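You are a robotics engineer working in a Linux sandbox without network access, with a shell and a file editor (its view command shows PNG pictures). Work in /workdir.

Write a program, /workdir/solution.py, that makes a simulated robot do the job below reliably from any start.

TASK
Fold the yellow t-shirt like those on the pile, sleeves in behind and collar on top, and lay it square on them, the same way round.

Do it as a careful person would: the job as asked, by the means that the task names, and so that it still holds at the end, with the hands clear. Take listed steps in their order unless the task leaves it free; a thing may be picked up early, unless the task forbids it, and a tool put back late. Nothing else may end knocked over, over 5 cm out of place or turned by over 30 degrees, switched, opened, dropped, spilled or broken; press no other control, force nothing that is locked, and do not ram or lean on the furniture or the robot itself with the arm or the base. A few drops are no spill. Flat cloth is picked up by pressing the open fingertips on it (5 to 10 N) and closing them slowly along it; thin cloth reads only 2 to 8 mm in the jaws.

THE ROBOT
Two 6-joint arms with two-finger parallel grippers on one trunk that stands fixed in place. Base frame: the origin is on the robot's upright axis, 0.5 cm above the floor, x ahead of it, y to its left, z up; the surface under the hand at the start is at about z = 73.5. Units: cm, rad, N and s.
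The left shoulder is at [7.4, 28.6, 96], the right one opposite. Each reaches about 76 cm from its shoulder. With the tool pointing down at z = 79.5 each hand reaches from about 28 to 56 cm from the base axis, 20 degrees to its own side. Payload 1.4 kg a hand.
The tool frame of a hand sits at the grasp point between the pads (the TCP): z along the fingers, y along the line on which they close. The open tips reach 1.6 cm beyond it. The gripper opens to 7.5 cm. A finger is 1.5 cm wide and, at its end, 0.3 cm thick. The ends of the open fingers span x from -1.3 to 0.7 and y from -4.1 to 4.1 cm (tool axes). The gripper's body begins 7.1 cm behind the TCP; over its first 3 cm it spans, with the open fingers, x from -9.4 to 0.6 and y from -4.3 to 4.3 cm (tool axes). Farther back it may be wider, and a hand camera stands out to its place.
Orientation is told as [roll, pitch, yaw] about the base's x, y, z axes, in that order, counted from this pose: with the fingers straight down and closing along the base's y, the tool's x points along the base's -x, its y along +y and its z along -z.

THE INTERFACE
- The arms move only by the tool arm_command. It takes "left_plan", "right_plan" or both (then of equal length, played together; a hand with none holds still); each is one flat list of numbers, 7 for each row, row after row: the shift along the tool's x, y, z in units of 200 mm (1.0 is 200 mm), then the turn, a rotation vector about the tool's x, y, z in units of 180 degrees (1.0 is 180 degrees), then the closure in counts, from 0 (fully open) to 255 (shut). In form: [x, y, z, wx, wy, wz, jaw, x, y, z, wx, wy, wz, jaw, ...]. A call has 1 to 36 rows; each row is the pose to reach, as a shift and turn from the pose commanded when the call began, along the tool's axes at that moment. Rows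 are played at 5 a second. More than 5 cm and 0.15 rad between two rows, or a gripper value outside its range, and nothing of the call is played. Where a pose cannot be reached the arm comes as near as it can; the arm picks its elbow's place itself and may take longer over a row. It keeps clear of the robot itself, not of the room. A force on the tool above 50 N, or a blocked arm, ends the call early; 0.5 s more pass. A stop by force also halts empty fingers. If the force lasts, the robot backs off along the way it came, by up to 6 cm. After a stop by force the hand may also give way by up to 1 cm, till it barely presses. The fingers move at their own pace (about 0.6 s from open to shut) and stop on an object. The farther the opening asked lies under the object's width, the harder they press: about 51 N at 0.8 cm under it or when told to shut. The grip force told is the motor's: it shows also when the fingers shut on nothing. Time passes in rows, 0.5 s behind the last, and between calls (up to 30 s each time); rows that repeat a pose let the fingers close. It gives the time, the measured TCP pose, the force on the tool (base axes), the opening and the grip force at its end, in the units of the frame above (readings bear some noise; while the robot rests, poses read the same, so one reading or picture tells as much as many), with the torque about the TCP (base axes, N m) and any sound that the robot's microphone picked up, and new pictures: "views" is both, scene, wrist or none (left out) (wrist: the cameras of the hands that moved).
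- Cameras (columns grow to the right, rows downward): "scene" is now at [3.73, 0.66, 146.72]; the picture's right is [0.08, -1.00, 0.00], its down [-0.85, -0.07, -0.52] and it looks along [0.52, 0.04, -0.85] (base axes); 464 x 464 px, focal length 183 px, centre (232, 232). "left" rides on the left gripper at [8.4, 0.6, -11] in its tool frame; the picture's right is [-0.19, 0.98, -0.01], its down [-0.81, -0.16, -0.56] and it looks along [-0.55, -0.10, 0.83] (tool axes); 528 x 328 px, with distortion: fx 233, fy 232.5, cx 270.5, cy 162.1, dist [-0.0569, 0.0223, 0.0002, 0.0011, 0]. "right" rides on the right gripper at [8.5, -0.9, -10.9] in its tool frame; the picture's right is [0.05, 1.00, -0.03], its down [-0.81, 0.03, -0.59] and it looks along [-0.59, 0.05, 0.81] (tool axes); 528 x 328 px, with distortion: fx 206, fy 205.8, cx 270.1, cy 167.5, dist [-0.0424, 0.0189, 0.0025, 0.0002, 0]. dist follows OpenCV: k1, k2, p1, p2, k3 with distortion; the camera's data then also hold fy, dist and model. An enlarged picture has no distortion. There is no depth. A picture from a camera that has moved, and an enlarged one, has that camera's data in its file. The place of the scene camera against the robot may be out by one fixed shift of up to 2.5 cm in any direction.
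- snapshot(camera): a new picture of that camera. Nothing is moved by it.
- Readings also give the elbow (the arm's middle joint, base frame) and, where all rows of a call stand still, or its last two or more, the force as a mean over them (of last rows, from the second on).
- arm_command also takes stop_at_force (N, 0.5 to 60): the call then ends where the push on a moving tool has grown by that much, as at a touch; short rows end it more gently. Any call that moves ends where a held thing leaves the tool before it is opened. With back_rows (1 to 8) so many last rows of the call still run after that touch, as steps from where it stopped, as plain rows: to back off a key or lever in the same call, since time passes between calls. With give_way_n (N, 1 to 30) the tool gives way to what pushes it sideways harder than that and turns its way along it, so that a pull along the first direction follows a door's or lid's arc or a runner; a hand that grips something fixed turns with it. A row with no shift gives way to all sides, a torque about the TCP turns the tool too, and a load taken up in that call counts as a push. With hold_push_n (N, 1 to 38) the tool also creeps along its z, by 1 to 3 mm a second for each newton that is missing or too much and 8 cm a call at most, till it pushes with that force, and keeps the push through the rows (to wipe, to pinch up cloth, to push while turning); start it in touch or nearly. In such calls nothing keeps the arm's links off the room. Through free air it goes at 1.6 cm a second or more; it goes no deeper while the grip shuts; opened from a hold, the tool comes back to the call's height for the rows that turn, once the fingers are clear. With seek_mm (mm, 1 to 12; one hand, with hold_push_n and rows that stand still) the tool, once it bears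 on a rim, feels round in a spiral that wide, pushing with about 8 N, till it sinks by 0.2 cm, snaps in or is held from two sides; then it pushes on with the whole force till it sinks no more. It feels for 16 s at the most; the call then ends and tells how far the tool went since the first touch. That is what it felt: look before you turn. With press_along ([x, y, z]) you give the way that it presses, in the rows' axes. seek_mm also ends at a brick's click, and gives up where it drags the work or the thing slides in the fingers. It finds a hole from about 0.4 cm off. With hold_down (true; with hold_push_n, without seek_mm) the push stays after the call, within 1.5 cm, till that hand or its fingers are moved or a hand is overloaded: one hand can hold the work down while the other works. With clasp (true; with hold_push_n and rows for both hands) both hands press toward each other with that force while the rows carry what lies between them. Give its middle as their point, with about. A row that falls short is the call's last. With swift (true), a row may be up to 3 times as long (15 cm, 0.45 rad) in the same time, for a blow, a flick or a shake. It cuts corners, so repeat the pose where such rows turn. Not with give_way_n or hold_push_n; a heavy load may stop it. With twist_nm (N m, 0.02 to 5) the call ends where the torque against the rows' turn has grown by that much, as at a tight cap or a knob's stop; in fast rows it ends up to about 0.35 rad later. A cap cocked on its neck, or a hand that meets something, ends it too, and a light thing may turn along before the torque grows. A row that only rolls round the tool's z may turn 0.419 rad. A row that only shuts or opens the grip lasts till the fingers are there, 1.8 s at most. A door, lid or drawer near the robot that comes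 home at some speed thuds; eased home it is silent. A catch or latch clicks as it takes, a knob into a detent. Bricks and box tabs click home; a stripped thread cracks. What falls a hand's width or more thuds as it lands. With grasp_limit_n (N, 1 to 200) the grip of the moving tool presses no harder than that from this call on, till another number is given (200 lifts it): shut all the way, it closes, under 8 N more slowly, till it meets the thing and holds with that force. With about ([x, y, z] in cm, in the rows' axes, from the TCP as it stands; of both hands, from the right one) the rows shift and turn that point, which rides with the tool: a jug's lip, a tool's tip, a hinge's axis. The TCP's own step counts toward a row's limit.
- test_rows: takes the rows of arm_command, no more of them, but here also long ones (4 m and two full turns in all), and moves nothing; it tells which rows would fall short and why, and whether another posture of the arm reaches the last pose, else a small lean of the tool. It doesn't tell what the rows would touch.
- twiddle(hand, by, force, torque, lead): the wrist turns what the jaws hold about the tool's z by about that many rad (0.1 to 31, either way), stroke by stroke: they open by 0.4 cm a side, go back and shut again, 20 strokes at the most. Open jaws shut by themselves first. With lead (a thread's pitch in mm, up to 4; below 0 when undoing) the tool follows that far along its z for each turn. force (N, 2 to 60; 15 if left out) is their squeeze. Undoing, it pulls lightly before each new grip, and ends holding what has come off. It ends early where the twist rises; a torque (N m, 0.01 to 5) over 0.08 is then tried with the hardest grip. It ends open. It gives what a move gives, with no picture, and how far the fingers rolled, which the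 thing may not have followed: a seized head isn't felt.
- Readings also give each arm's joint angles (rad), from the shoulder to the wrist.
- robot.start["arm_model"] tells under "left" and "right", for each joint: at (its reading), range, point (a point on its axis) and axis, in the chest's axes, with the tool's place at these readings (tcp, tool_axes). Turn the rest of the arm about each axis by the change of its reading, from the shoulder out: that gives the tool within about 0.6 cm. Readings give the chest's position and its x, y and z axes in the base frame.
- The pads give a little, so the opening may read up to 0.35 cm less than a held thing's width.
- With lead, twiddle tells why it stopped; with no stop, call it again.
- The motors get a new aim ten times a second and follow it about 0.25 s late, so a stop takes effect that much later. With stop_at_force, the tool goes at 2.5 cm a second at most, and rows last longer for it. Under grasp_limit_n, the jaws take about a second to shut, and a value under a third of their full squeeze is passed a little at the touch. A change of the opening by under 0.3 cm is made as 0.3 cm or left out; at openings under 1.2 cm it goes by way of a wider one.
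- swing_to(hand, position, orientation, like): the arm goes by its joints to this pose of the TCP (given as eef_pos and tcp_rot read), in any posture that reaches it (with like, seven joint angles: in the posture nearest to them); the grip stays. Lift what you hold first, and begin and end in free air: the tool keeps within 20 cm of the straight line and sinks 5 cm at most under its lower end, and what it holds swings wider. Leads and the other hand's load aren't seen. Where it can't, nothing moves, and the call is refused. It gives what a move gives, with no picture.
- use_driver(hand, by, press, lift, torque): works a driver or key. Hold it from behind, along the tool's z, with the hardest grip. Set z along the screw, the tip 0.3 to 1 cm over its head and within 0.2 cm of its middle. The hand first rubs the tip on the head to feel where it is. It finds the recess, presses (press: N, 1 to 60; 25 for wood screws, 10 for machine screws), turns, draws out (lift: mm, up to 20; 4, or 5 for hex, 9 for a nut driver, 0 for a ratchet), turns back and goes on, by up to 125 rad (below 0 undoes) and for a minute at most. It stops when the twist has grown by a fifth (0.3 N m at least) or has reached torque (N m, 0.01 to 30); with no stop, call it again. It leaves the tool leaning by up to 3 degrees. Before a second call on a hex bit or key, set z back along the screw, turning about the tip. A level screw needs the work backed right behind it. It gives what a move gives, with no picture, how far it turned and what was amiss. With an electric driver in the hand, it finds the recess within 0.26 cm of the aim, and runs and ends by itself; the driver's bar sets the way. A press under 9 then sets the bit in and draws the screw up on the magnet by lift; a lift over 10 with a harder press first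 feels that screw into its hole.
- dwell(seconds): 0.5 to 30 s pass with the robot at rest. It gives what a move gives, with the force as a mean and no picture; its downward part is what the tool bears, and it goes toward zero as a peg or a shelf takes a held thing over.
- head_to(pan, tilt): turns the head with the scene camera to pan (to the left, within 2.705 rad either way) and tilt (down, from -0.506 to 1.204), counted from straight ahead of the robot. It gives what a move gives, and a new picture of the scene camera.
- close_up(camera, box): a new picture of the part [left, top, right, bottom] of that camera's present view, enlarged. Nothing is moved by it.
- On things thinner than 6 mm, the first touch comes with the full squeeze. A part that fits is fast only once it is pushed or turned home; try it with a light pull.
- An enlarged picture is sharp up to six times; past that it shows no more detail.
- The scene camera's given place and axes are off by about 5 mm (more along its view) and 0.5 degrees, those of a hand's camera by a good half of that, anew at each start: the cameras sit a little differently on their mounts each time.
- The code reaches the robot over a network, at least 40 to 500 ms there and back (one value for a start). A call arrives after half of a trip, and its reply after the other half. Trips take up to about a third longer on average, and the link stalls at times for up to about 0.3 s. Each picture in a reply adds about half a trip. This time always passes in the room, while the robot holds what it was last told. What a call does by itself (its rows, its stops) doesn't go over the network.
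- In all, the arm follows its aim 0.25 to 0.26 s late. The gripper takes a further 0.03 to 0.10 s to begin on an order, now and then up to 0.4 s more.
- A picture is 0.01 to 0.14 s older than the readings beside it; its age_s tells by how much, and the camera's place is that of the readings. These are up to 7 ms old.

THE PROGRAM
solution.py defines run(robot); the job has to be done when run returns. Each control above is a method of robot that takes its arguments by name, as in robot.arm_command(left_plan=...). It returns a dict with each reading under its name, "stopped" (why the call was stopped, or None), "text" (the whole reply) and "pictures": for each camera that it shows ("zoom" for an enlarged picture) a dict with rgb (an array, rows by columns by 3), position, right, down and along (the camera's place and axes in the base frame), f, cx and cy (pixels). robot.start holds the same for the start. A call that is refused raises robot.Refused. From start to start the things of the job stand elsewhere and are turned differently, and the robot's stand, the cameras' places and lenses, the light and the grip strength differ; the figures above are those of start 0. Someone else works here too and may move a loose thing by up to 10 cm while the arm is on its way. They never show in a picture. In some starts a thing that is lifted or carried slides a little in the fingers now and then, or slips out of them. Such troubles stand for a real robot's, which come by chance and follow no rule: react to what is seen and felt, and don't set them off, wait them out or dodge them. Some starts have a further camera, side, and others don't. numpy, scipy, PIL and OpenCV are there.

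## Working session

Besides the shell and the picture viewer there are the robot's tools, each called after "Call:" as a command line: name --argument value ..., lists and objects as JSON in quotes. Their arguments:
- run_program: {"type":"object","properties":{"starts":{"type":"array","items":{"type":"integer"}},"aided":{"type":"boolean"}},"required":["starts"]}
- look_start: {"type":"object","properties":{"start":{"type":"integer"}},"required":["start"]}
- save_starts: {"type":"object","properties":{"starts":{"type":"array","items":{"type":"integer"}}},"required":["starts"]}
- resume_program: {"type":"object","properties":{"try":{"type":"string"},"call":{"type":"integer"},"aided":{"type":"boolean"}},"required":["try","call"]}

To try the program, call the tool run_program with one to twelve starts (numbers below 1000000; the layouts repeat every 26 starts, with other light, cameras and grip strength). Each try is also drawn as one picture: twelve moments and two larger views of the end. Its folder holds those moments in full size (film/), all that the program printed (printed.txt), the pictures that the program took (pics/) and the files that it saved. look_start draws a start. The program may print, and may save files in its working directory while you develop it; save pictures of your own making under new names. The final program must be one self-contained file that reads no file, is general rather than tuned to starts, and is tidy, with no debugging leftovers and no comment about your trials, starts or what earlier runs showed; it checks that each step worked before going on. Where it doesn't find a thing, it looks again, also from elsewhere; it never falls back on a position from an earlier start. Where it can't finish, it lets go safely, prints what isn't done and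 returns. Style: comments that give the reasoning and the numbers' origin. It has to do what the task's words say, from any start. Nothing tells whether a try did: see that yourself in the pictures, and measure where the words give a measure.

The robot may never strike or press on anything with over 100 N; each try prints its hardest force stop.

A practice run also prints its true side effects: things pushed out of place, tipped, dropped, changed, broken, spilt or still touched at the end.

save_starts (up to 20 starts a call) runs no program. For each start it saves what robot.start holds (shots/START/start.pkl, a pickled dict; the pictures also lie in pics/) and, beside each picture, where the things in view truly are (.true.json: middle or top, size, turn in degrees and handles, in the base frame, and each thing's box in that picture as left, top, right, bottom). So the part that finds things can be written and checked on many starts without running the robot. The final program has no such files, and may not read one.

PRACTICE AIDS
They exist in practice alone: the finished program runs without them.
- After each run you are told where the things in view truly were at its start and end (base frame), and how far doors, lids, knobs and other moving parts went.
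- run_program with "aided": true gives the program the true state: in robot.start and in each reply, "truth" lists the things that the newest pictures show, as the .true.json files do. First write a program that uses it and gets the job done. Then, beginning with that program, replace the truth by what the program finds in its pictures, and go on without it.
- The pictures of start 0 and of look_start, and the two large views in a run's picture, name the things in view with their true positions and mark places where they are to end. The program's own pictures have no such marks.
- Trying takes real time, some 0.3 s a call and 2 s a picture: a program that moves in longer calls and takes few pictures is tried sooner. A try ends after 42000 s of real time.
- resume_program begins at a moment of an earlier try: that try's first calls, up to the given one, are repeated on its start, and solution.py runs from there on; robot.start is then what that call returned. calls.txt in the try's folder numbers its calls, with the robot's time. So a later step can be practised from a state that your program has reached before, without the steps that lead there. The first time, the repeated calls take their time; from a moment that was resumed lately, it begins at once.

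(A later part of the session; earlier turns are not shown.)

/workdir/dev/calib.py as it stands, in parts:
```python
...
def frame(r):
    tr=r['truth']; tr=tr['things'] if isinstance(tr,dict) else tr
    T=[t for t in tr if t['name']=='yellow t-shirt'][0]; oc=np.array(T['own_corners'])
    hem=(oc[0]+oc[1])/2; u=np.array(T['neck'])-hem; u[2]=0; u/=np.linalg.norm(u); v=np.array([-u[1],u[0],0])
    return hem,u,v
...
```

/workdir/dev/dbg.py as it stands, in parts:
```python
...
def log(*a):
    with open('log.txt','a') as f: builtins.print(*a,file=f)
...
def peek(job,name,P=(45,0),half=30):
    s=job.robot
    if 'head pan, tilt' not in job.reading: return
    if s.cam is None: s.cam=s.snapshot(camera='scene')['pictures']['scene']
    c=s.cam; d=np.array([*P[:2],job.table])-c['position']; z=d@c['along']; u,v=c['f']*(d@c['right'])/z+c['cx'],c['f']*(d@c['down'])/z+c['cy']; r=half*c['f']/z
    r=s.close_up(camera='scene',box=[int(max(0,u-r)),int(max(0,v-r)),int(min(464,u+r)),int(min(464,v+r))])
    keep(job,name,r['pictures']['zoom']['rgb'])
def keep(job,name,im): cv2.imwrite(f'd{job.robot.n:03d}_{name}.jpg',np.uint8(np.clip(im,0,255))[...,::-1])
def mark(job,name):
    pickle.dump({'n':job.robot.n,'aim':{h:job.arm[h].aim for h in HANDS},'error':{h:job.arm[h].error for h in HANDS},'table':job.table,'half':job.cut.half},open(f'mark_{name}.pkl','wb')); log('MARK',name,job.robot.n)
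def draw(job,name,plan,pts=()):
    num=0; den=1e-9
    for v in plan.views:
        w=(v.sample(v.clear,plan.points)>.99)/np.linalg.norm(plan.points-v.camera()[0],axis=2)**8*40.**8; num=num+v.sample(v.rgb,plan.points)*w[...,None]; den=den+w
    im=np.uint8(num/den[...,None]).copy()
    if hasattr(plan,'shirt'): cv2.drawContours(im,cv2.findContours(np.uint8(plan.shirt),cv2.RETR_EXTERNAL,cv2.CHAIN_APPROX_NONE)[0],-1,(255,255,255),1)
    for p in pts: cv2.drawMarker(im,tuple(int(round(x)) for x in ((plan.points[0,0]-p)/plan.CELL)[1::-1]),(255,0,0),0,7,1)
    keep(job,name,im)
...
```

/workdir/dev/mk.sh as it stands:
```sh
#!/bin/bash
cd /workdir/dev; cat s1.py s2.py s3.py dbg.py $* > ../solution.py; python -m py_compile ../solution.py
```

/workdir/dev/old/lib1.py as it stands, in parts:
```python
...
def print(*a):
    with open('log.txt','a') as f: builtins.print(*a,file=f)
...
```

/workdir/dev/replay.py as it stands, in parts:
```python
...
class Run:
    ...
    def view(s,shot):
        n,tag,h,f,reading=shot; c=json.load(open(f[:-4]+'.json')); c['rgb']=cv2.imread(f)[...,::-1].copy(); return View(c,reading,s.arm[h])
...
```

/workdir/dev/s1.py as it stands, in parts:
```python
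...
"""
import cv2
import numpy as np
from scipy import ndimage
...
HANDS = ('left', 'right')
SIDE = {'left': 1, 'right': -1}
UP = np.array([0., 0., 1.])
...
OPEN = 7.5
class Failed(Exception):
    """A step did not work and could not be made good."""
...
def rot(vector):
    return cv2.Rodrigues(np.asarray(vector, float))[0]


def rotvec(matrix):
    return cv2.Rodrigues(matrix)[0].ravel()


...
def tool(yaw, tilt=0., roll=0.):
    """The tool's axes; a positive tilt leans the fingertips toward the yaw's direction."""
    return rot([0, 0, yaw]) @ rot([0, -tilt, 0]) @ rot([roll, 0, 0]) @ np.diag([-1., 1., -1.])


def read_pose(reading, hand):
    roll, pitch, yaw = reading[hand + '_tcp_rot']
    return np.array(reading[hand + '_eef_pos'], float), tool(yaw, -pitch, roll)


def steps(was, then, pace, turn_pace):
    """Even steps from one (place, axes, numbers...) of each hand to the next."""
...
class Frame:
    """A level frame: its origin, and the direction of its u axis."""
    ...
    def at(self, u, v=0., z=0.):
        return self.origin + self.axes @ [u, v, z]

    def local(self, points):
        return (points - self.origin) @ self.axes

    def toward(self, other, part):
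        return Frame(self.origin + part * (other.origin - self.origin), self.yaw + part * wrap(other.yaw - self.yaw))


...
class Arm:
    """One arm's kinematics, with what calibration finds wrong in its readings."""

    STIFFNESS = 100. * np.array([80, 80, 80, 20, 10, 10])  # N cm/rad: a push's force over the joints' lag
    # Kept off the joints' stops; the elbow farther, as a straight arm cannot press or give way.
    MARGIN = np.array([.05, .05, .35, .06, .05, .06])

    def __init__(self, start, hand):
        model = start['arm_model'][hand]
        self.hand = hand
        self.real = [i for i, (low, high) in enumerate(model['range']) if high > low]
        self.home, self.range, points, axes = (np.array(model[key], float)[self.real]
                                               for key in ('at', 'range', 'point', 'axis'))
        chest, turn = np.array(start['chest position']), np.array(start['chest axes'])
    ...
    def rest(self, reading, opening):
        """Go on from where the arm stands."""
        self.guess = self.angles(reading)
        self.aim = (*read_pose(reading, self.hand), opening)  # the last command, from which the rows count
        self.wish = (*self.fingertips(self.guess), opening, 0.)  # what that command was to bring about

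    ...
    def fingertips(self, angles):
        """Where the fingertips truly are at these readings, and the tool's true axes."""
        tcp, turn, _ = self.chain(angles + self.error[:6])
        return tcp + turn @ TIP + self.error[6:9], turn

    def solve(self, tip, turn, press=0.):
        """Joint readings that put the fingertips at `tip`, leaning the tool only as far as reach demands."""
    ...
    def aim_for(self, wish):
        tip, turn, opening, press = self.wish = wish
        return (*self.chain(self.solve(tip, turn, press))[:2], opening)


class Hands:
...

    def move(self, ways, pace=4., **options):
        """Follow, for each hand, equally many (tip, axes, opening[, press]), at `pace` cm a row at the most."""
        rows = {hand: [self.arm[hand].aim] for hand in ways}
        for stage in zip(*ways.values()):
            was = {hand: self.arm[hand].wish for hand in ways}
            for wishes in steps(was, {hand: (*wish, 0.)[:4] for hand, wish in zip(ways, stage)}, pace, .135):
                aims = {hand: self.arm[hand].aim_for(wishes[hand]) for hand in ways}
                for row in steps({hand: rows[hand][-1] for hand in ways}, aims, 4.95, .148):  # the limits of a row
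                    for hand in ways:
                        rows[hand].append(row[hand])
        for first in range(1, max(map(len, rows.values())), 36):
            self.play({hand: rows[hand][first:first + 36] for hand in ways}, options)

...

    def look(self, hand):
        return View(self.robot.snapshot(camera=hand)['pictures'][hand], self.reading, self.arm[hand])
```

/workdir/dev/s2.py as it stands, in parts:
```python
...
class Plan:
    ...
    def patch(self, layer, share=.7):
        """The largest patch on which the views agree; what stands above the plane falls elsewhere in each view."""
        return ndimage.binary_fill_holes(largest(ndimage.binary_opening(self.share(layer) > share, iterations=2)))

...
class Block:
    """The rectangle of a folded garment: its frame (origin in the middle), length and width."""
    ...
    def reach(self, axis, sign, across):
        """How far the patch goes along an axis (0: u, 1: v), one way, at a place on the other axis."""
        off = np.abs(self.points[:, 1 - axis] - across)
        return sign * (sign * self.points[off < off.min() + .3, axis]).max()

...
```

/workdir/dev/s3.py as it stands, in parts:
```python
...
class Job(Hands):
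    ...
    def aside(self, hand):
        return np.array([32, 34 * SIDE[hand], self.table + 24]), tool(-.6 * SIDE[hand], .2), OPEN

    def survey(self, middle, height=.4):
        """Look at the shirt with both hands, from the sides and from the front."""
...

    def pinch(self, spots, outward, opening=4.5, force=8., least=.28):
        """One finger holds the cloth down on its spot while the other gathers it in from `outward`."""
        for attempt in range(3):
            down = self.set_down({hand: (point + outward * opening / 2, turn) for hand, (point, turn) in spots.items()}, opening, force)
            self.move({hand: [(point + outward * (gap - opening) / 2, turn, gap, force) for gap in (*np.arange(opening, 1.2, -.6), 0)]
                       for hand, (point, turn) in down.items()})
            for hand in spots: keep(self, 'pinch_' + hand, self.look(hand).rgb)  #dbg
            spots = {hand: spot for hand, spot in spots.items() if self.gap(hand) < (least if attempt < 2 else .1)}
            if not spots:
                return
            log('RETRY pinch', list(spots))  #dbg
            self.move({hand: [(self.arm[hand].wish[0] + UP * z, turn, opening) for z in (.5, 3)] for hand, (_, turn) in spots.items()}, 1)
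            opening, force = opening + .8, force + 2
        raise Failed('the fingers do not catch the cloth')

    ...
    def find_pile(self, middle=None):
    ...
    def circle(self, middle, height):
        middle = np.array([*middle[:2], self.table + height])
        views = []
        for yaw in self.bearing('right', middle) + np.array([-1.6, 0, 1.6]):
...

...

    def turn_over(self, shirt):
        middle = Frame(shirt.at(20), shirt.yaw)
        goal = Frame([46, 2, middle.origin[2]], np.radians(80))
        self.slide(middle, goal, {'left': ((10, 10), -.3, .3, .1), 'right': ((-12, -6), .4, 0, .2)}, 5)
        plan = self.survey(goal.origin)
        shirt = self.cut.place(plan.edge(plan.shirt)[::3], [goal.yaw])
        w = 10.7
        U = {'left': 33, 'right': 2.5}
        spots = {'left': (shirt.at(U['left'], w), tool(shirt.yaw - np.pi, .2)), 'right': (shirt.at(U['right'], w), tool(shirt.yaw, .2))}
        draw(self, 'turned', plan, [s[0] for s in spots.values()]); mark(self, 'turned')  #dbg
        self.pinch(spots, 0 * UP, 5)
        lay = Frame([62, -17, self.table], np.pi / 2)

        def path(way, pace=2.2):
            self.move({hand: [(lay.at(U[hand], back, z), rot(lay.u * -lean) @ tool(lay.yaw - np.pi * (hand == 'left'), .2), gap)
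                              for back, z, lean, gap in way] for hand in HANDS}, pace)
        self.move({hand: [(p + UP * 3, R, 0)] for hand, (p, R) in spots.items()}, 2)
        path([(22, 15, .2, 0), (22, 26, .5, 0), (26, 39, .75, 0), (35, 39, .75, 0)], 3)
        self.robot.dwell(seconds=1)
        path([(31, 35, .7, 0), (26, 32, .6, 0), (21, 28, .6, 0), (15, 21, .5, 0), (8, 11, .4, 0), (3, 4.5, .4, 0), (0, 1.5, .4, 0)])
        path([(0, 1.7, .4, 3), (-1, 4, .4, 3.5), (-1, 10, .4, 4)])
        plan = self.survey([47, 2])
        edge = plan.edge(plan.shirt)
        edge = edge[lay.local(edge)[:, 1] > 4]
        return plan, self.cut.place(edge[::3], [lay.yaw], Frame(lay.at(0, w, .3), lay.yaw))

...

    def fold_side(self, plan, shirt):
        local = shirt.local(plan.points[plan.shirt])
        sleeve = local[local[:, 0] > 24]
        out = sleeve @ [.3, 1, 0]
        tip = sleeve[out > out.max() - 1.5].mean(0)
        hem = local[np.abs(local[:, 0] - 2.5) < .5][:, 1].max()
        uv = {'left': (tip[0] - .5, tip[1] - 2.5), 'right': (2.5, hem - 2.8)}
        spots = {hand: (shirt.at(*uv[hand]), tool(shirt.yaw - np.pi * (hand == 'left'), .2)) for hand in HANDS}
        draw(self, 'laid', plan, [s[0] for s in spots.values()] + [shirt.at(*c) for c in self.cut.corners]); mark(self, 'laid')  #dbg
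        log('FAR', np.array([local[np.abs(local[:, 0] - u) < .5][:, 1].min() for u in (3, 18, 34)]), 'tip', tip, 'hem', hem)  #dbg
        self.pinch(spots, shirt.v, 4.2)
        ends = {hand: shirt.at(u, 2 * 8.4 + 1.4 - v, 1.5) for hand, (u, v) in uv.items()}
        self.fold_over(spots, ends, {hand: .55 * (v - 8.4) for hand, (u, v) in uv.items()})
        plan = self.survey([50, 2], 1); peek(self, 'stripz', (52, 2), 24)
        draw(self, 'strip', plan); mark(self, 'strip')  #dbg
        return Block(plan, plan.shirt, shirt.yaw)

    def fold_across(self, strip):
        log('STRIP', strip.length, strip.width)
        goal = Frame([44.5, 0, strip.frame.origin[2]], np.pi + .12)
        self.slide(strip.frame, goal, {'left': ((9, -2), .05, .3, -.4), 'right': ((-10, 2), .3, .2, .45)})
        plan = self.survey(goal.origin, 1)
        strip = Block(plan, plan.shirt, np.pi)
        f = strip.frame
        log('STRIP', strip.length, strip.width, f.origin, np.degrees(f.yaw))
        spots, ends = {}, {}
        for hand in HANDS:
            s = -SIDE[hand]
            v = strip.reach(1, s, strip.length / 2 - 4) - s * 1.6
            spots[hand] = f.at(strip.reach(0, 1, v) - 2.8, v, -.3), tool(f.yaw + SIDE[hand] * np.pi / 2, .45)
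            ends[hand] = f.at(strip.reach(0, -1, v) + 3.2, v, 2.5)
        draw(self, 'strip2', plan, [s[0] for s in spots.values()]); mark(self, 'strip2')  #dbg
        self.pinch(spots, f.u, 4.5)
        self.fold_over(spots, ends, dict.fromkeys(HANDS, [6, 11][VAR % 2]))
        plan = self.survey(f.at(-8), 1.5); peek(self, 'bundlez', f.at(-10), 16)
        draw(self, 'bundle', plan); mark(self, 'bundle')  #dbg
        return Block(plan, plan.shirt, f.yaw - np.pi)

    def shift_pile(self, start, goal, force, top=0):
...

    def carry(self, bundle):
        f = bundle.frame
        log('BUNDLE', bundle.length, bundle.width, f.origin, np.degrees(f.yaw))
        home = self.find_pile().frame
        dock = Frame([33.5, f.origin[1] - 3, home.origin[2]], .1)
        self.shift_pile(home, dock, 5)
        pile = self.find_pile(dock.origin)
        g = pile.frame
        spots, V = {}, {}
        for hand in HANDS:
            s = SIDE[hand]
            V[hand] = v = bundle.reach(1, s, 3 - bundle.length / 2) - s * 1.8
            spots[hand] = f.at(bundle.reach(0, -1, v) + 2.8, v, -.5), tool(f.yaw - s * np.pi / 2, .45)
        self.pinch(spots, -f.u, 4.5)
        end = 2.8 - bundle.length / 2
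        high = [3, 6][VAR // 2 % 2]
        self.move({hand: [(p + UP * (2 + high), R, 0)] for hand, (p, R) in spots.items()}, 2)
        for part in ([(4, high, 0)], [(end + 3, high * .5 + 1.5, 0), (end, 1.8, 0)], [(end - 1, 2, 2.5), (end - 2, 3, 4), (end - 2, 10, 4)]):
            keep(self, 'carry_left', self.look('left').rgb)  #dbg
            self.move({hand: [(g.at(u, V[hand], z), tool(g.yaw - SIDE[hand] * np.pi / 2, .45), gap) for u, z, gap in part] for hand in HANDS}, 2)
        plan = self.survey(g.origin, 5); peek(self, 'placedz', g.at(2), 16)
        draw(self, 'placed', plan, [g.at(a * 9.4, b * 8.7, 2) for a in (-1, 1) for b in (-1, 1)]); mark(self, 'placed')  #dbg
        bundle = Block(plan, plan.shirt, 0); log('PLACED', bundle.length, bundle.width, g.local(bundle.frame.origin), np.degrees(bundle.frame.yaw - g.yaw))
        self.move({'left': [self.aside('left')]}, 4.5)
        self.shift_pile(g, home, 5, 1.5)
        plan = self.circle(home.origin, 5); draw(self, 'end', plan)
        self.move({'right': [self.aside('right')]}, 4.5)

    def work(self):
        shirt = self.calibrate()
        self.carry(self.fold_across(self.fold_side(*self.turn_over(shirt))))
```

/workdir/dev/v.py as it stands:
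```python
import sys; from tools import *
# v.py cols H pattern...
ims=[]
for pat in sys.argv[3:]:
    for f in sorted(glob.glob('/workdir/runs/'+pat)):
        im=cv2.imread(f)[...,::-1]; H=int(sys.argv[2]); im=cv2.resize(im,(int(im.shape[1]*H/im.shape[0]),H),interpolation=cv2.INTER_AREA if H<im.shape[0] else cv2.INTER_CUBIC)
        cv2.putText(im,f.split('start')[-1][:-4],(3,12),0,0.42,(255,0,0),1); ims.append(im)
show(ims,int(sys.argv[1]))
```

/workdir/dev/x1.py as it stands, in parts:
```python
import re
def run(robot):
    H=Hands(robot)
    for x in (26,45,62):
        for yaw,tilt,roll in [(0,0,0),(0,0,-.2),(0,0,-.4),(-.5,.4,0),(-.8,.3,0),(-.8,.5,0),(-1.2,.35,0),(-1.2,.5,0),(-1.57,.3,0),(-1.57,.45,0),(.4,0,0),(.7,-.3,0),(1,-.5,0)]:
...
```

View /workdir/dev/v2.png

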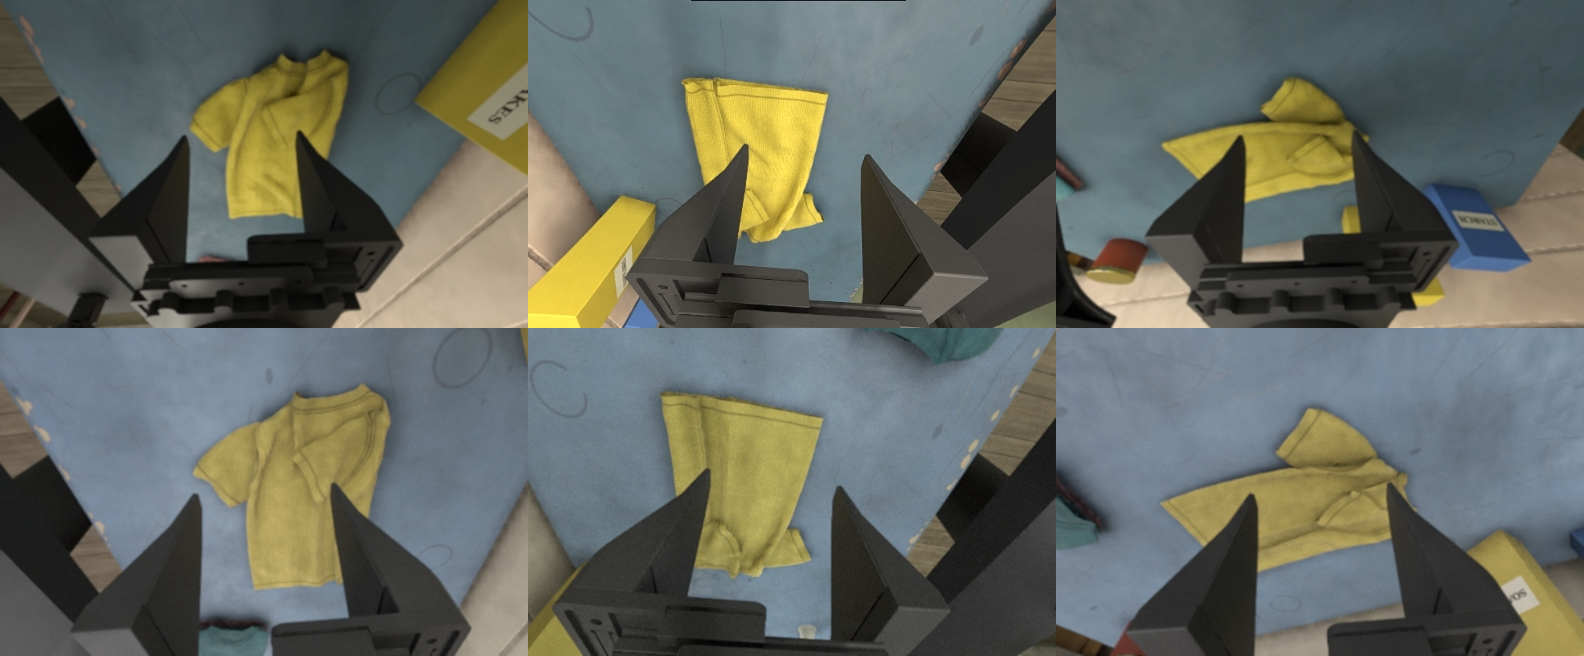

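View /workdir/dev/v.png

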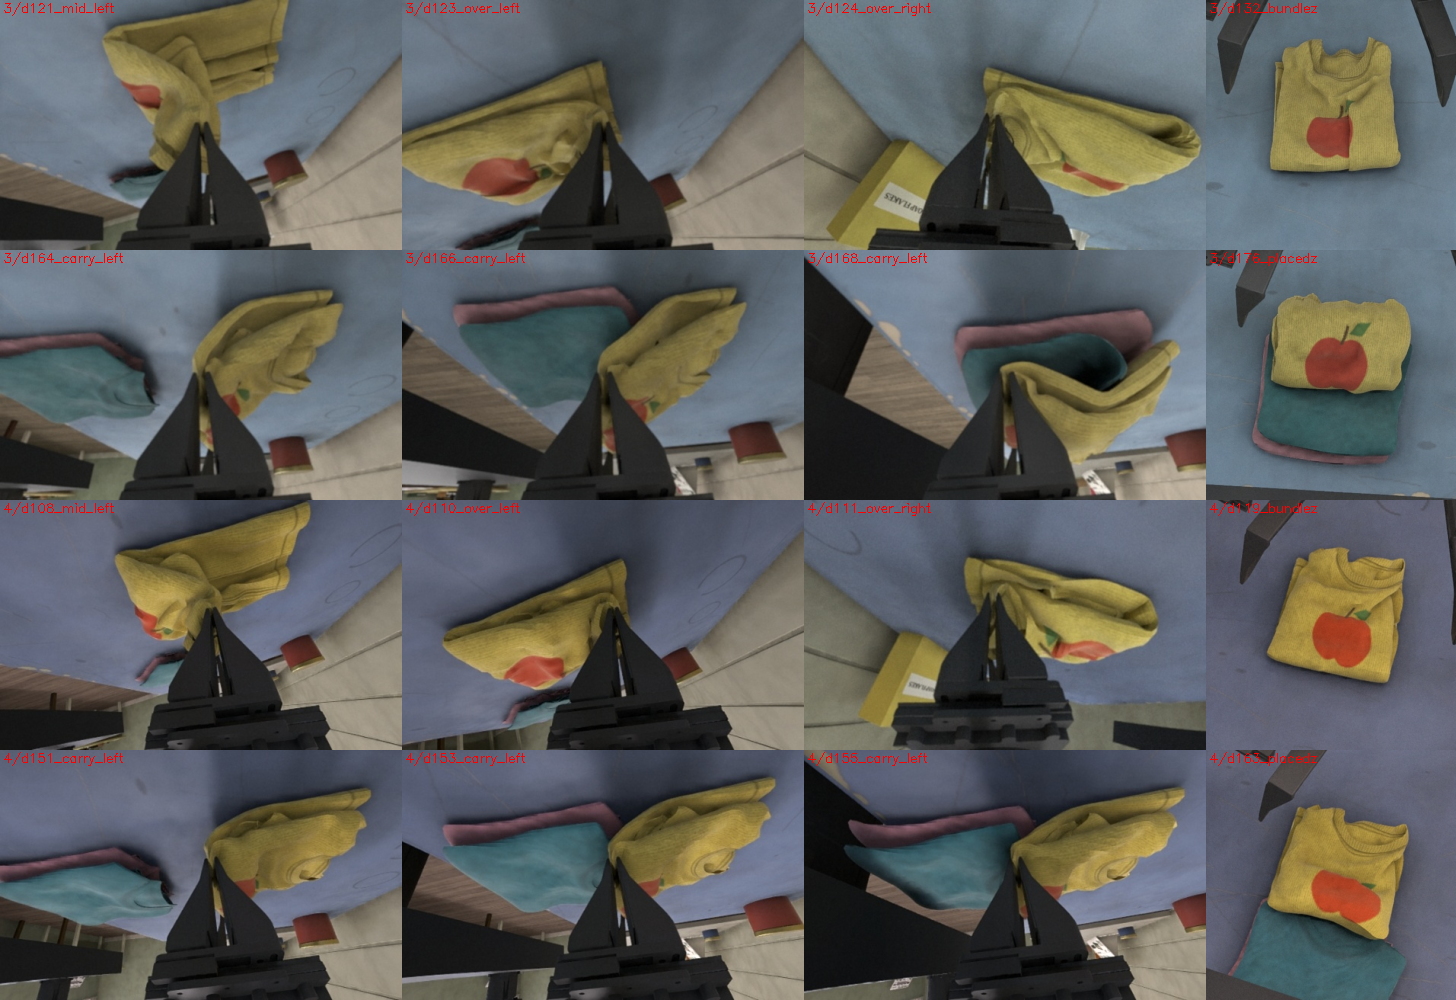

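```bash
cd /workdir/dev; for k in 0 1 2 3 4 5 6 7; do echo -n "$k: "; grep -E '^[0-9]+ [a-z_]+/pinch' ../runs/016_start$k/log.txt | sed -E 's/^[0-9]+ ([a-z_]+)\/pinch[^|]*/\1/; s/\|([lr]) \[[^]]* ([-0-9.]+) *\] lean[0-9]+ lev([-0-9]+) F\[[^]]*\] o/ \1(z\2,\3)/g' | tr '\n' ';' | sed 's/turn_over/T/g; s/fold_side/S/g; s/fold_across/A/g'; echo; done; cat > t.py <<'EOF'
from replay import *
r=Run('016_start3'); print(r.arm['right'].range.T)
for h in HANDS:
  a=r.arm[h]
  for x,z,lean in ((27,39,.75),(25,35,.6),(23,35,.6),(23,35,.4),(21,35,.5)):
    R=rot([0,-lean,0])@tool(-1.57*SIDE[h],.2); q=a.solve(np.array([x,15*SIDE[h],74+z]),R); print(h,x,z,lean,q,np.degrees(np.linalg.norm(rotvec(a.fingertips(q)[1]@R.T))).round())
EOF
python t.py;  python v.py 5 200 '016_start0/d0[789]*_pinch_*.jpg' '016_start3/d0[78]*_pinch_*.jpg' '016_start2/d07[0-5]*_pinch_left.jpg'
```

```text
0: T l(z0.3,-0)0.45  r(z0.6,0)0.48 ;S l(z0.4,-1)0.34  r(z0.6,0)0.22 ;S r(z2.6,1)4.23 ;S r(z0.5,1)0.25 ;S r(z2.7,1)5.0 ;S r(z0.5,0)0.31 ;
1: T l(z0.5,-0)0.48  r(z0.4,0)0.44 ;S l(z0.5,-2)0.34  r(z0.1,2)0.29 ;
2: T l(z0.7,-0)0.32  r(z0.1,-0)0.4 ;S l(z0.6,-2)0.25  r(z-0.2,2)0.22 ;S l(z3.,-1)4.25  r(z2.,1)4.21 ;S l(z0.6,-1)0.4  r(z-0.3,2)0.36 ;
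3: T l(z0.1,-0)0.42  r(z0.9,-0)0.42 ;S l(z0.1,-1)0.24  r(z0.6,2)0.24 ;S l(z2.6,-1)4.17  r(z2.9,1)4.23 ;S l(z0.1,-2)0.21  r(z0.5,2)0.35 ;S l(z2.4,-1)4.97 ;S l(z-0.,-2)0.17 ;A l(z0.5,-2)0.45  r(z1.3,0)0.56 ;carry l(z0.3,-2)0.7  r(z0.9,2)0.84 ;
4: T l(z0.3,-0)0.35  r(z1.1,0)0.3 ;S l(z0.3,-1)0.38  r(z0.8,1)0.3 ;A l(z0.7,-1)0.45  r(z1.2,1)0.4 ;carry l(z0.7,-2)0.46  r(z0.9,2)0.45 ;
5: T l(z0.6,0)0.5  r(z0.7,0)0.49 ;S l(z0.6,-1)0.41  r(z0.4,1)0.29 ;
6: T l(z0.2,-0)0.5  r(z0.9,-0)0.5 ;S l(z0.2,-2)0.25  r(z0.6,1)0.28 ;S l(z2.5,-1)4.17 ;S l(z0.1,-1)0.22 ;S l(z2.3,-1)5.01 ;S l(z0.,-2)0.22 ;
7: T l(z0.1,-0)0.47  r(z0.5,0)0.42 ;S l(z-0.,-1)0.3  r(z0.2,1)0.23 ;S r(z2.4,1)4.24 ;S r(z0.2,2)0.36 ;
[[-2.58 -1.54  0.03 -1.54  0.03 -2.06]
 [ 3.02  2.06  3.05  1.54  3.11  2.06]]
left 27 39 0.75 [ 1.11 -0.44  1.69  1.24  2.07 -0.65] 0.0
left 25 35 0.6 [ 1.1  -0.45  1.78  1.26  1.94 -0.59] 0.0
left 23 35 0.6 [ 1.22 -0.46  1.78  1.32  1.99 -0.48] 0.0
left 23 35 0.4 [ 1.04 -0.38  1.65  1.4   1.76 -0.57] 1.0
left 21 35 0.5 [ 1.24 -0.44  1.72  1.4   1.92 -0.42] 1.0
right 27 39 0.75 [ 1.03 -0.44  1.72  1.26  2.03 -0.76] 0.0
right 25 35 0.6 [ 1.02 -0.44  1.81  1.29  1.92 -0.69] 0.0
right 23 35 0.6 [ 1.12 -0.46  1.81  1.34  1.97 -0.6 ] 0.0
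right 23 35 0.4 [ 0.96 -0.36  1.67  1.46  1.74 -0.67] 0.0
right 21 35 0.5 [ 1.14 -0.44  1.75  1.45  1.9  -0.53] 0.0
```

View /workdir/dev/v.png

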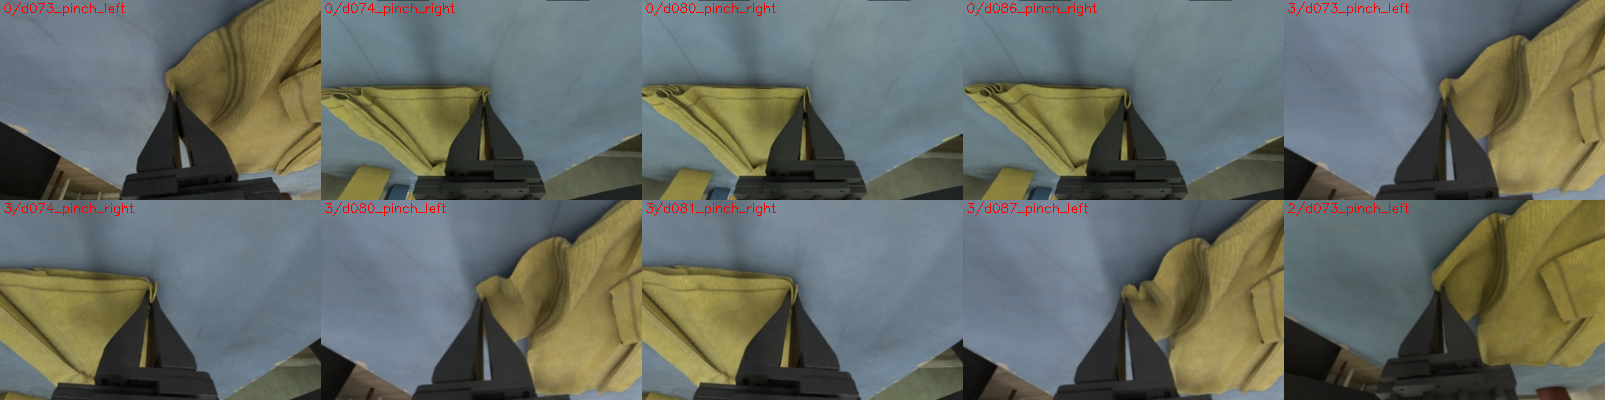

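```bash
cd /workdir/dev; cat > t.py <<'EOF'
from replay import *
for k in (0,1):
    r=Run(f'016_start{k}'); x=r.rec[-1]; print([l for l in x['text'].split('\n') if not l.startswith(('left_','right_','chest','head'))], x['stopped'], x['left_joint angles'], r.rec[-2].get('left_joint angles'), np.degrees(r.arm['left'].error[:6]))
print(list(x))
EOF
python t.py
```

```text
['time: 148.5', "left hand out of reach, approached as far as the arm can: row 3 (row 3: the arm can't take that pose from this posture; short by 0.9 cm and 0.035 rad)", "left joints allow a turn about the tool's z of: [0.698, 0.0]", "right joints allow a turn about the tool's z of: [3.316, -0.873]"] None [0.3, 1.192, 0.0, 0.304, 1.344, 1.478, -1.288] [0.316, 1.337, 0.0, 0.387, 0.817, 1.422, -1.311] [ 1.55  0.87  0.37  0.49  0.95 -3.06]
['time: 173.9', 'right hand out of reach, approached as far as the arm can: row 10 (row 10: the arm would meet the other arm; short by 0.5 cm and 0.035 rad)', "left joints allow a turn about the tool's z of: [1.571, 0.0]", "right joints allow a turn about the tool's z of: [2.967, 0.0]"] None [0.792, 0.286, 0.0, 2.11, 0.478, 1.347, -0.543] None [-0.21  0.28  0.28 -2.2   1.23  0.28]
['stopped', 'text', 'time', 'left_eef_pos', 'left_tcp_rot', 'left_ft_force', 'left_wrist_torque', 'left_opening', 'left_gripper_force', 'left_joint angles', 'left_elbow', 'right_eef_pos', 'right_tcp_rot', 'right_ft_force', 'right_wrist_torque', 'right_opening', 'right_gripper_force', 'right_joint angles', 'right_elbow', 'right hand out of reach, approached as far as the arm can', "left joints allow a turn about the tool's z of", "right joints allow a turn about the tool's z of", 'chest position', 'chest axes', 'head pan, tilt', 'n', 'tag', 'call', 'kw']
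```

```bash
cd /workdir/dev; cat > ed.py <<'EOF'
def sub(f,a,b,n=1):
    s=open(f).read(); assert s.count(a)>=1,(f,a); assert n!=1 or s.count(a)==1,('many',a); open(f,'w').write(s.replace(a,b))
def between(f,a,b,new):
    s=open(f).read(); i=s.index(a); j=s.index(b,i) if b else len(s); open(f,'w').write(s[:i]+new+s[j:])
EOF
python - <<'EOF'
from ed import *
sub('s1.py','import cv2\n','import re\n\nimport cv2\n')
sub('s1.py','[.05, .05, .35, .06, .05, .06]','[.05, .05, .42, .06, .05, .06]')
between('s1.py','    def move(self','    def look(self','''    def move(self, ways, pace=4.5):
        """Follow, for each hand, equally many (tip, axes, opening[, press]), at `pace` cm a row at the most."""
        aims = []
        for stage in zip(*ways.values()):
            was = {hand: self.arm[hand].wish for hand in ways}
            for wishes in steps(was, {hand: (*wish, 0.)[:4] for hand, wish in zip(ways, stage)}, pace, .135):
                aims.append({hand: self.arm[hand].aim_for(wishes[hand]) for hand in ways})
        shortfalls = 0
        while aims:
            rows = [{hand: self.arm[hand].aim for hand in ways}]
            for aim in aims:
                rows += steps(rows[-1], aim, 4.95, .148)  # the limits of a row
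            played = rows[1:37]
            reply = self.play(played)
            short = re.search(r'out of reach.*?row (\\d+)', reply['text'])  # such a row is the call's last
            if short:
                played, shortfalls = played[:int(short[1])], shortfalls + 1
            if reply['stopped'] or shortfalls > 6:
                for hand in ways:
                    self.arm[hand].rest(reply, played[0][hand][2])
                raise Failed(f'a move ended early: {reply["stopped"] or "out of reach"}')
            for hand, aim in played[-1].items():
                self.arm[hand].aim = (*read_pose(reply, hand), aim[2]) if hand + ' hand out of reach' in reply['text'] else aim
            aims = rows[1 + len(played):]

    def play(self, rows):
        plans = {}
        for hand in rows[0]:
            origin, axes, _ = self.arm[hand].aim
            plans[hand + '_plan'] = [float(x) for tcp, turn, opening in (row[hand] for row in rows) for x in (
                *(tcp - origin) @ axes / 20, *rotvec(axes.T @ turn) / np.pi, np.clip(255 * (1 - opening / OPEN), 0, 255))]
        reply = self.robot.arm_command(**plans)
        self.reading.update(reply)
        return reply

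''')
f='s3.py'
sub(f,'force=8., least=.28','force=8., least=.12')
sub(f,'self.pinch(spots, 0 * UP, 5)','self.pinch(spots, 0 * UP, 5, least=.28)')
sub(f,"w = 10.7\n        U = {'left': 33, 'right': 2.5}","w = 10.2\n        U = {'left': [33, 35][VAR // 4 % 2], 'right': 2.5}")
sub(f,"Frame([62, -17, self.table]","Frame([60, -17, self.table]")
between(f,"        path([(22, 15,","        path([(0, 1.7","""        path([(22, 15, .2, 0), (24, 26, .45, 0), (28, 36, .6, 0), (37, 36, .6, 0)], 3)
        self.robot.dwell(seconds=1)
        path([(34, 32, .6, 0), (29, 28.5, .55, 0), (21, 23, .5, 0), (13, 15, .4, 0), (6, 7, .35, 0), (2.5, 3, .35, 0), (0, 1.3, .35, 0)])
""")
sub(f,"self.survey([47, 2])","self.survey([44, 2])")
between(f,"    def carry(self","    def work","""    def hang_and_lay(self, f, g, grips, way, hang, yaws):
        \"\"\"grips: hand -> (u, v); way: direction of laying in the bundle's frame; yaws: hand -> (yaw, tilt) in that frame.\"\"\"
        def pose(frame, hand, ahead, z, gap=0):
            return frame.at(*(np.array(grips[hand]) + way * ahead), z), tool(frame.yaw + yaws[hand][0], yaws[hand][1]), gap
        arc = [(0, 2), (-.15 * hang, .35 * hang), (-.45 * hang, .7 * hang), (-.8 * hang, .93 * hang)]
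        self.move({hand: [pose(f, hand, *x) for x in [(0, 3), (-3, .6 * hang), (-3, hang + 6)]] for hand in grips}, 2)
        peek(self, 'hangz', f.at(-3), 20)
        self.move({hand: [pose(f.toward(g, t), hand, -3 - (hang - 3) * t, hang + 6 - 2 * t) for t in np.linspace(0, 1, 6)[1:]] for hand in grips}, 2.5)
        self.robot.dwell(seconds=1)
        keep(self, 'hang', self.look('right').rgb)  #dbg
        self.move({hand: [pose(g, hand, *x) for x in [(-hang, hang + 1)] + arc[:1:-1]] for hand in grips}, 1.5)
        keep(self, 'hang', self.look('right').rgb)  #dbg
        self.move({hand: [pose(g, hand, *x) for x in arc[1::-1]] for hand in grips}, 1.5)
        keep(self, 'hang', self.look('right').rgb)  #dbg
        self.move({hand: [pose(g, hand, *x) for x in [(1, 2, 2.5), (2, 3, 4.5), (2, 10, 4.5)]] for hand in grips}, 2)

    def carry(self, bundle):
        f = bundle.frame
        log('BUNDLE', bundle.length, bundle.width, f.origin, np.degrees(f.yaw))
        g = home = self.find_pile().frame
        kind = VAR % 4
        L, W = bundle.length, bundle.width
        if kind == 3:
            dock = Frame([33.5, f.origin[1] - 8, home.origin[2]], .1)
            self.shift_pile(home, dock, 5)
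            g = self.find_pile(dock.origin).frame
            V = {hand: bundle.reach(1, SIDE[hand], 3 - L / 2) - SIDE[hand] * 1.8 for hand in HANDS}
            grips = {hand: (bundle.reach(0, -1, v) + 2.8, v) for hand, v in V.items()}
            way, hang, yaws = np.array([-1., 0]), L - 2.5, {hand: (-SIDE[hand] * np.pi / 2, .45) for hand in HANDS}
        elif kind == 0:
            grips, way, hang = {'right': (bundle.reach(0, -1, 0) + 3, 0)}, np.array([-1., 0]), L - 2.5
            yaws = {'right': (1.57 if g.yaw < -.2 else -1.45, 0)}
        elif kind == 1:
            grips, way, hang = {'right': (3 - L / 2, bundle.reach(1, -1, 3 - L / 2) + 3)}, -np.array([L, W]) / np.hypot(L, W), np.hypot(L, W) - 5
            yaws = {'right': (-.85, 0)}
        else:
            grips, way, hang = {'right': (1, bundle.reach(1, -1, 1) + 3.2)}, np.array([0, -1.]), W - 2.5
            yaws = {'right': (0, 0)}
        self.pinch({hand: (f.at(*grips[hand], -.5), tool(f.yaw + yaws[hand][0], yaws[hand][1])) for hand in grips}, f.axes[:, :2] @ way, 5.5)
        self.hang_and_lay(f, g, grips, way, hang, yaws)
        self.move({'left': [self.aside('left')]}, 4.5)
        plan = self.circle(g.origin, 5); peek(self, 'placedz', g.at(2), 16)
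        plan.shirt = plan.patch(lambda view: view.yellow | view.printed)
        draw(self, 'placed', plan, [g.at(a * 9.4, b * 8.7, 2) for a in (-1, 1) for b in (-1, 1)]); mark(self, 'placed')  #dbg
        bundle = Block(plan, plan.shirt, g.yaw); log('PLACED', bundle.length, bundle.width, g.local(bundle.frame.origin), np.degrees(bundle.frame.yaw - g.yaw))
        if kind == 3:
            self.shift_pile(g, home, 5, 1.5)
            plan = self.circle(home.origin, 5); draw(self, 'end', plan)
        self.move({'right': [self.aside('right')]}, 4.5)

""")
EOF
./mk.sh
```

```text
(no output)
```

Call:
run_program --starts '[0,1,2,3,4,5,6,7]'

```text
start 0: the program ran to its end; ended at 252 s after 155 calls; force stops 0; side effects: none; picture: runs/017_start0/film.png
truly, at the start (base frame, cm): yellow t-shirt middle [49.4, -4.1, 73.7], its own corners (two of the hem, then the upper outer ends) [[29.2, 11.4, 73.6], [28.6, -18.7, 73.7], [59.1, -27.3, 73.8], [60.0, 18.7, 73.8]], the middle of its top edge [67.4, -4.4, 73.6], 100% lying open; folded teal t-shirt middle [29.6, -41.2, 76.4]; folded pink t-shirt middle [29.0, -40.7, 74.4]
truly, at the end (base frame, cm): yellow t-shirt middle [29.0, -44.3, 78.4], its own corners (two of the hem, then the upper outer ends) [[44.0, -39.9, 76.7], [42.1, -46.8, 76.2], [30.4, -39.8, 78.4], [25.4, -50.8, 78.3]], the middle of its top edge [31.8, -50.2, 78.3], 30% lying open; folded teal t-shirt middle [29.5, -41.2, 76.3]; folded pink t-shirt middle [29.0, -40.7, 74.4]; table bell middle [50.6, -66.4, 78.4], turned 57.0 degrees

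start 1: the program ran to its end; ended at 278 s after 159 calls; force stops 0; side effects: none; picture: runs/017_start1/film.png
truly, at the start (base frame, cm): yellow t-shirt middle [45.6, -3.5, 73.3], its own corners (two of the hem, then the upper outer ends) [[27.1, 13.9, 73.3], [23.5, -16.0, 73.3], [52.9, -27.6, 73.4], [58.4, 18.1, 73.4]], the middle of its top edge [63.5, -5.7, 73.3], 100% lying open; folded teal t-shirt middle [36.0, -47.8, 76.0]; folded pink t-shirt middle [35.7, -47.0, 74.0]
truly, at the end (base frame, cm): yellow t-shirt middle [37.2, -45.5, 78.5], its own corners (two of the hem, then the upper outer ends) [[41.7, -40.8, 77.1], [40.9, -49.6, 77.3], [40.3, -43.9, 78.1], [44.0, -39.4, 73.2]], the middle of its top edge [44.8, -53.1, 77.5], 33% lying open; folded teal t-shirt middle [36.0, -47.8, 75.9]; folded pink t-shirt middle [35.7, -47.0, 74.0]

start 2: the program ran to its end; ended at 243 s after 173 calls; force stops 0; side effects: none; picture: runs/017_start2/film.png
truly, at the start (base frame, cm): yellow t-shirt middle [47.0, -2.8, 74.0], its own corners (two of the hem, then the upper outer ends) [[29.4, 15.5, 73.9], [24.3, -14.2, 74.0], [53.1, -27.2, 74.0], [60.8, 18.2, 74.0]], the middle of its top edge [64.8, -5.8, 73.9], 100% lying open; folded teal t-shirt middle [36.2, -37.6, 76.7]; folded pink t-shirt middle [36.0, -36.8, 74.7]
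truly, at the end (base frame, cm): yellow t-shirt middle [35.9, -36.2, 79.6], its own corners (two of the hem, then the upper outer ends) [[46.7, -29.9, 74.8], [43.1, -41.6, 78.0], [39.1, -29.5, 79.6], [34.6, -40.8, 80.4]], the middle of its top edge [43.2, -39.6, 78.4], 24% lying open; folded teal t-shirt middle [36.2, -37.6, 76.6]; folded pink t-shirt middle [36.0, -36.8, 74.7]

start 3: the program ran to its end; ended at 246 s after 180 calls; force stops 0; side effects: none; picture: runs/017_start3/film.png
truly, at the start (base frame, cm): yellow t-shirt middle [46.9, 0.1, 74.3], its own corners (two of the hem, then the upper outer ends) [[25.7, 14.1, 74.2], [27.3, -16.0, 74.3], [58.2, -22.3, 74.4], [55.8, 23.6, 74.4]], the middle of its top edge [64.9, 1.1, 74.2], 100% lying open; table bell middle [30.4, 43.4, 79.0], turned 31.0 degrees; folded teal t-shirt middle [33.7, -35.5, 77.0]; folded pink t-shirt middle [33.0, -36.0, 75.0]
truly, at the end (base frame, cm): yellow t-shirt middle [33.2, -33.5, 78.7], its own corners (two of the hem, then the upper outer ends) [[32.9, -27.0, 78.8], [35.5, -26.6, 79.0], [34.7, -33.2, 78.1], [36.1, -27.1, 80.2]], the middle of its top edge [36.2, -24.9, 78.2], 23% lying open; folded teal t-shirt middle [32.3, -34.0, 76.6]; folded pink t-shirt middle [31.6, -34.5, 74.9]; table bell middle [30.4, 43.4, 79.0], turned 31.0 degrees

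start 4: the program ran to its end; ended at 233 s after 154 calls; force stops 0; side effects: none; picture: runs/017_start4/film.png
truly, at the start (base frame, cm): yellow t-shirt middle [48.4, 12.2, 74.0], its own corners (two of the hem, then the upper outer ends) [[27.3, 26.4, 74.0], [28.6, -3.7, 74.0], [59.5, -10.3, 74.1], [57.5, 35.7, 74.1]], the middle of its top edge [66.4, 13.0, 73.9], 100% lying open; descaler canister middle [40.7, 55.7, 79.8], turned -74.0 degrees; folded teal t-shirt middle [40.4, -29.0, 76.7]; folded pink t-shirt middle [39.5, -29.1, 74.7]
truly, at the end (base frame, cm): yellow t-shirt middle [42.2, -29.0, 79.1], its own corners (two of the hem, then the upper outer ends) [[47.5, -21.9, 77.7], [47.3, -26.9, 79.2], [40.7, -22.8, 79.1], [48.8, -30.7, 79.8]], the middle of its top edge [51.2, -26.0, 79.2], 24% lying open; folded teal t-shirt middle [40.4, -29.0, 76.6]; folded pink t-shirt middle [39.5, -29.1, 74.7]; descaler canister middle [40.7, 55.7, 79.8], turned -74.0 degrees

start 5: the program ran to its end; ended at 265 s after 154 calls; force stops 0; side effects: none; picture: runs/017_start5/film.png
truly, at the start (base frame, cm): yellow t-shirt middle [43.2, 2.6, 74.0], its own corners (two of the hem, then the upper outer ends) [[24.4, 19.8, 74.0], [21.2, -10.1, 74.0], [50.7, -21.4, 74.1], [55.7, 24.4, 74.1]], the middle of its top edge [61.1, 0.6, 74.0], 100% lying open; folded teal t-shirt middle [33.1, -34.7, 76.7]; folded pink t-shirt middle [32.5, -34.2, 74.7]; table bell middle [32.7, 43.9, 78.7], turned -160.0 degrees
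truly, at the end (base frame, cm): yellow t-shirt middle [33.2, -31.9, 78.7], its own corners (two of the hem, then the upper outer ends) [[37.0, -24.9, 74.6], [38.2, -33.3, 78.4], [32.7, -34.3, 79.3], [39.5, -19.9, 73.9]], the middle of its top edge [42.8, -31.0, 77.8], 29% lying open; folded teal t-shirt middle [33.1, -34.7, 76.6]; folded pink t-shirt middle [32.5, -34.2, 74.7]; table bell middle [32.7, 43.9, 78.7], turned -160.0 degrees; tin pail middle [60.4, -60.2, 81.3], turned -78.0 degrees

start 6: the program ran to its end; ended at 204 s after 154 calls; force stops 0; side effects: none; picture: runs/017_start6/film.png
truly, at the start (base frame, cm): yellow t-shirt middle [40.0, 2.7, 75.0], its own corners (two of the hem, then the upper outer ends) [[17.9, 15.2, 75.0], [21.5, -14.7, 75.0], [52.8, -19.0, 75.1], [47.3, 26.7, 75.1]], the middle of its top edge [57.9, 4.8, 74.9], 100% lying open; folded teal t-shirt middle [33.0, -38.6, 77.7]; folded pink t-shirt middle [32.4, -38.1, 75.7]
truly, at the end (base frame, cm): yellow t-shirt middle [31.5, -36.6, 79.8], its own corners (two of the hem, then the upper outer ends) [[36.3, -24.5, 75.8], [40.5, -37.6, 79.1], [30.2, -31.0, 79.2], [35.4, -39.0, 80.6]], the middle of its top edge [38.3, -34.6, 80.7], 26% lying open; folded teal t-shirt middle [33.0, -38.7, 77.6]; folded pink t-shirt middle [32.4, -38.1, 75.7]; bluing bottle middle [43.7, -66.0, 81.8], turned 72.0 degrees; canning jar middle [62.7, -57.1, 81.1], turned -168.0 degrees; starch packet middle [68.4, 51.8, 83.8], turned -70.0 degrees

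start 7: the program ran to its end; ended at 278 s after 180 calls; force stops 0; side effects: tee pile was pushed out of place; picture: runs/017_start7/film.png
truly, at the start (base frame, cm): yellow t-shirt middle [44.9, 2.2, 74.8], its own corners (two of the hem, then the upper outer ends) [[20.3, 8.4, 74.8], [31.6, -19.5, 74.8], [63.0, -15.4, 74.9], [45.7, 27.3, 74.9]], the middle of its top edge [61.7, 8.9, 74.7], 100% lying open; folded teal t-shirt middle [44.0, -40.1, 77.5]; folded pink t-shirt middle [43.3, -40.6, 75.5]
truly, at the end (base frame, cm): yellow t-shirt middle [37.7, -22.9, 78.0], its own corners (two of the hem, then the upper outer ends) [[42.7, -13.7, 79.2], [45.7, -23.7, 76.8], [37.9, -17.2, 78.3], [44.5, -25.7, 76.5]], the middle of its top edge [47.0, -23.0, 75.4], 26% lying open; tin pail middle [39.1, 51.4, 82.1], turned -142.0 degrees; folded teal t-shirt middle [35.1, -14.8, 77.1]; folded pink t-shirt middle [34.2, -14.5, 75.4]
```

```bash
cd /workdir/dev; cat > sum.sh <<'EOF'
for d in $(ls -d ../runs/$1_start* | sort -V); do echo -n "${d##*start}: "; grep -hE '^[A-Z]{3,} ' $d/log.txt | grep -vE "^(MARK|SHIRT${2:+|$2})" | sed -E 's/([0-9]\.[0-9])[0-9]+/\1/g; s/  +/ /g' | tr '\n' ';'; grep -c 'out of reach,' $d/log.txt; done
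EOF
chmod +x sum.sh; ./sum.sh 017 PILE; python v.py 8 230 '017_start?/d*_laid.jpg' '017_start?/d*_strip.jpg' '017_start?/d*_bundlez.jpg' '017_start?/d*_hangz.jpg' '017_start?/d*_placed.jpg'
```

```text
0: FAR [-6.7 -7.7 -8.9] tip [30.4 23.5 0.1] hem 15.1;STRIP 38.4 14.5;STRIP 37.8 14.5 [46.1 -0.8 74.4] 181.9;BUNDLE 20.4 14.4 [62.7 1.1 74.9] -9.9;PLACED 20.8 15.6 [ 1. -2.6 2. ] 0.3;1
1: FAR [-8.5 -7.9 -7.1] tip [29.4 22.8 0.1] hem 15.3;STRIP 37.9 15.5;STRIP 37.5 15.1 [46. -0.4 73.9] 181.9;BUNDLE 19.3 16.1 [57.6 -0.2 74.4] 0.5;PLACED 18.8 18.9 [1.3 2.9 2. ] -0.1;6
2: FAR [-9. -7.7 -7. ] tip [29.7 22.7 0.1] hem 14.9;STRIP 36.2 14.9;STRIP 36.8 14.9 [45. -0.3 74. ] 183.5;RETRY pinch ['right'];RETRY pinch ['right'];BUNDLE 17.8 16.3 [55.1 0. 74.5] 2.4;PLACED 14.7 17.1 [-0.2 2. 2. ] 18.0;8
3: FAR [-7.5 -7.2 -6.4] tip [29.9 22.9 0.1] hem 15.1;STRIP 36.9 14.5;STRIP 37.7 14.5 [45.5 -0.3 74.2] 182.1;BUNDLE 18.7 14.5 [57.5 -0.1 74.7] 7.9;PLACED 18.6 15.5 [1.6 0. 2. ] -0.6;0
4: FAR [-7.6 -7.6 -8.2] tip [30.1 23. 0.1] hem 14.9;STRIP 36.1 15.3;STRIP 37.4 15.3 [45.5 -0.2 74.1] 179.8;BUNDLE 17.0 16.4 [55.6 -0.2 74.6] 2.8;PLACED 17.3 15.4 [ 2. -1.2 2. ] -8.6;0
5: FAR [-8. -7.6 -6. ] tip [29.7 22.9 0.1] hem 14.7;STRIP 35.8 13.8;STRIP 37.7 13.2 [45.5 -1. 74. ] 182.2;BUNDLE 19.5 13.2 [57.4 -0.6 74.5] 2.6;PLACED 19.7 16.5 [0.8 3. 2. ] 9.0;0
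6: FAR [-7.8 -7. -7.4] tip [29.7 22.5 0.1] hem 14.9;STRIP 36.2 15.0;STRIP 37.5 14.9 [45.6 -0.1 74.8] 181.0;BUNDLE 16.7 15.3 [55.4 -0.6 75.3] 4.9;PLACED 17.3 16.4 [-1.1 2.4 2. ] 19.2;0
7: FAR [-8.5 -8.9 -7.9] tip [29.4 22.8 0.1] hem 15.1;STRIP 36.9 16.1;STRIP 37.7 15.6 [45.3 -0.3 74.7] 181.5;BUNDLE 18.5 15.7 [56.8 0.1 75.2] -1.4e-06;PLACED 18.8 16.5 [ 1.4 -0.9 2. ] 2.4;0
```

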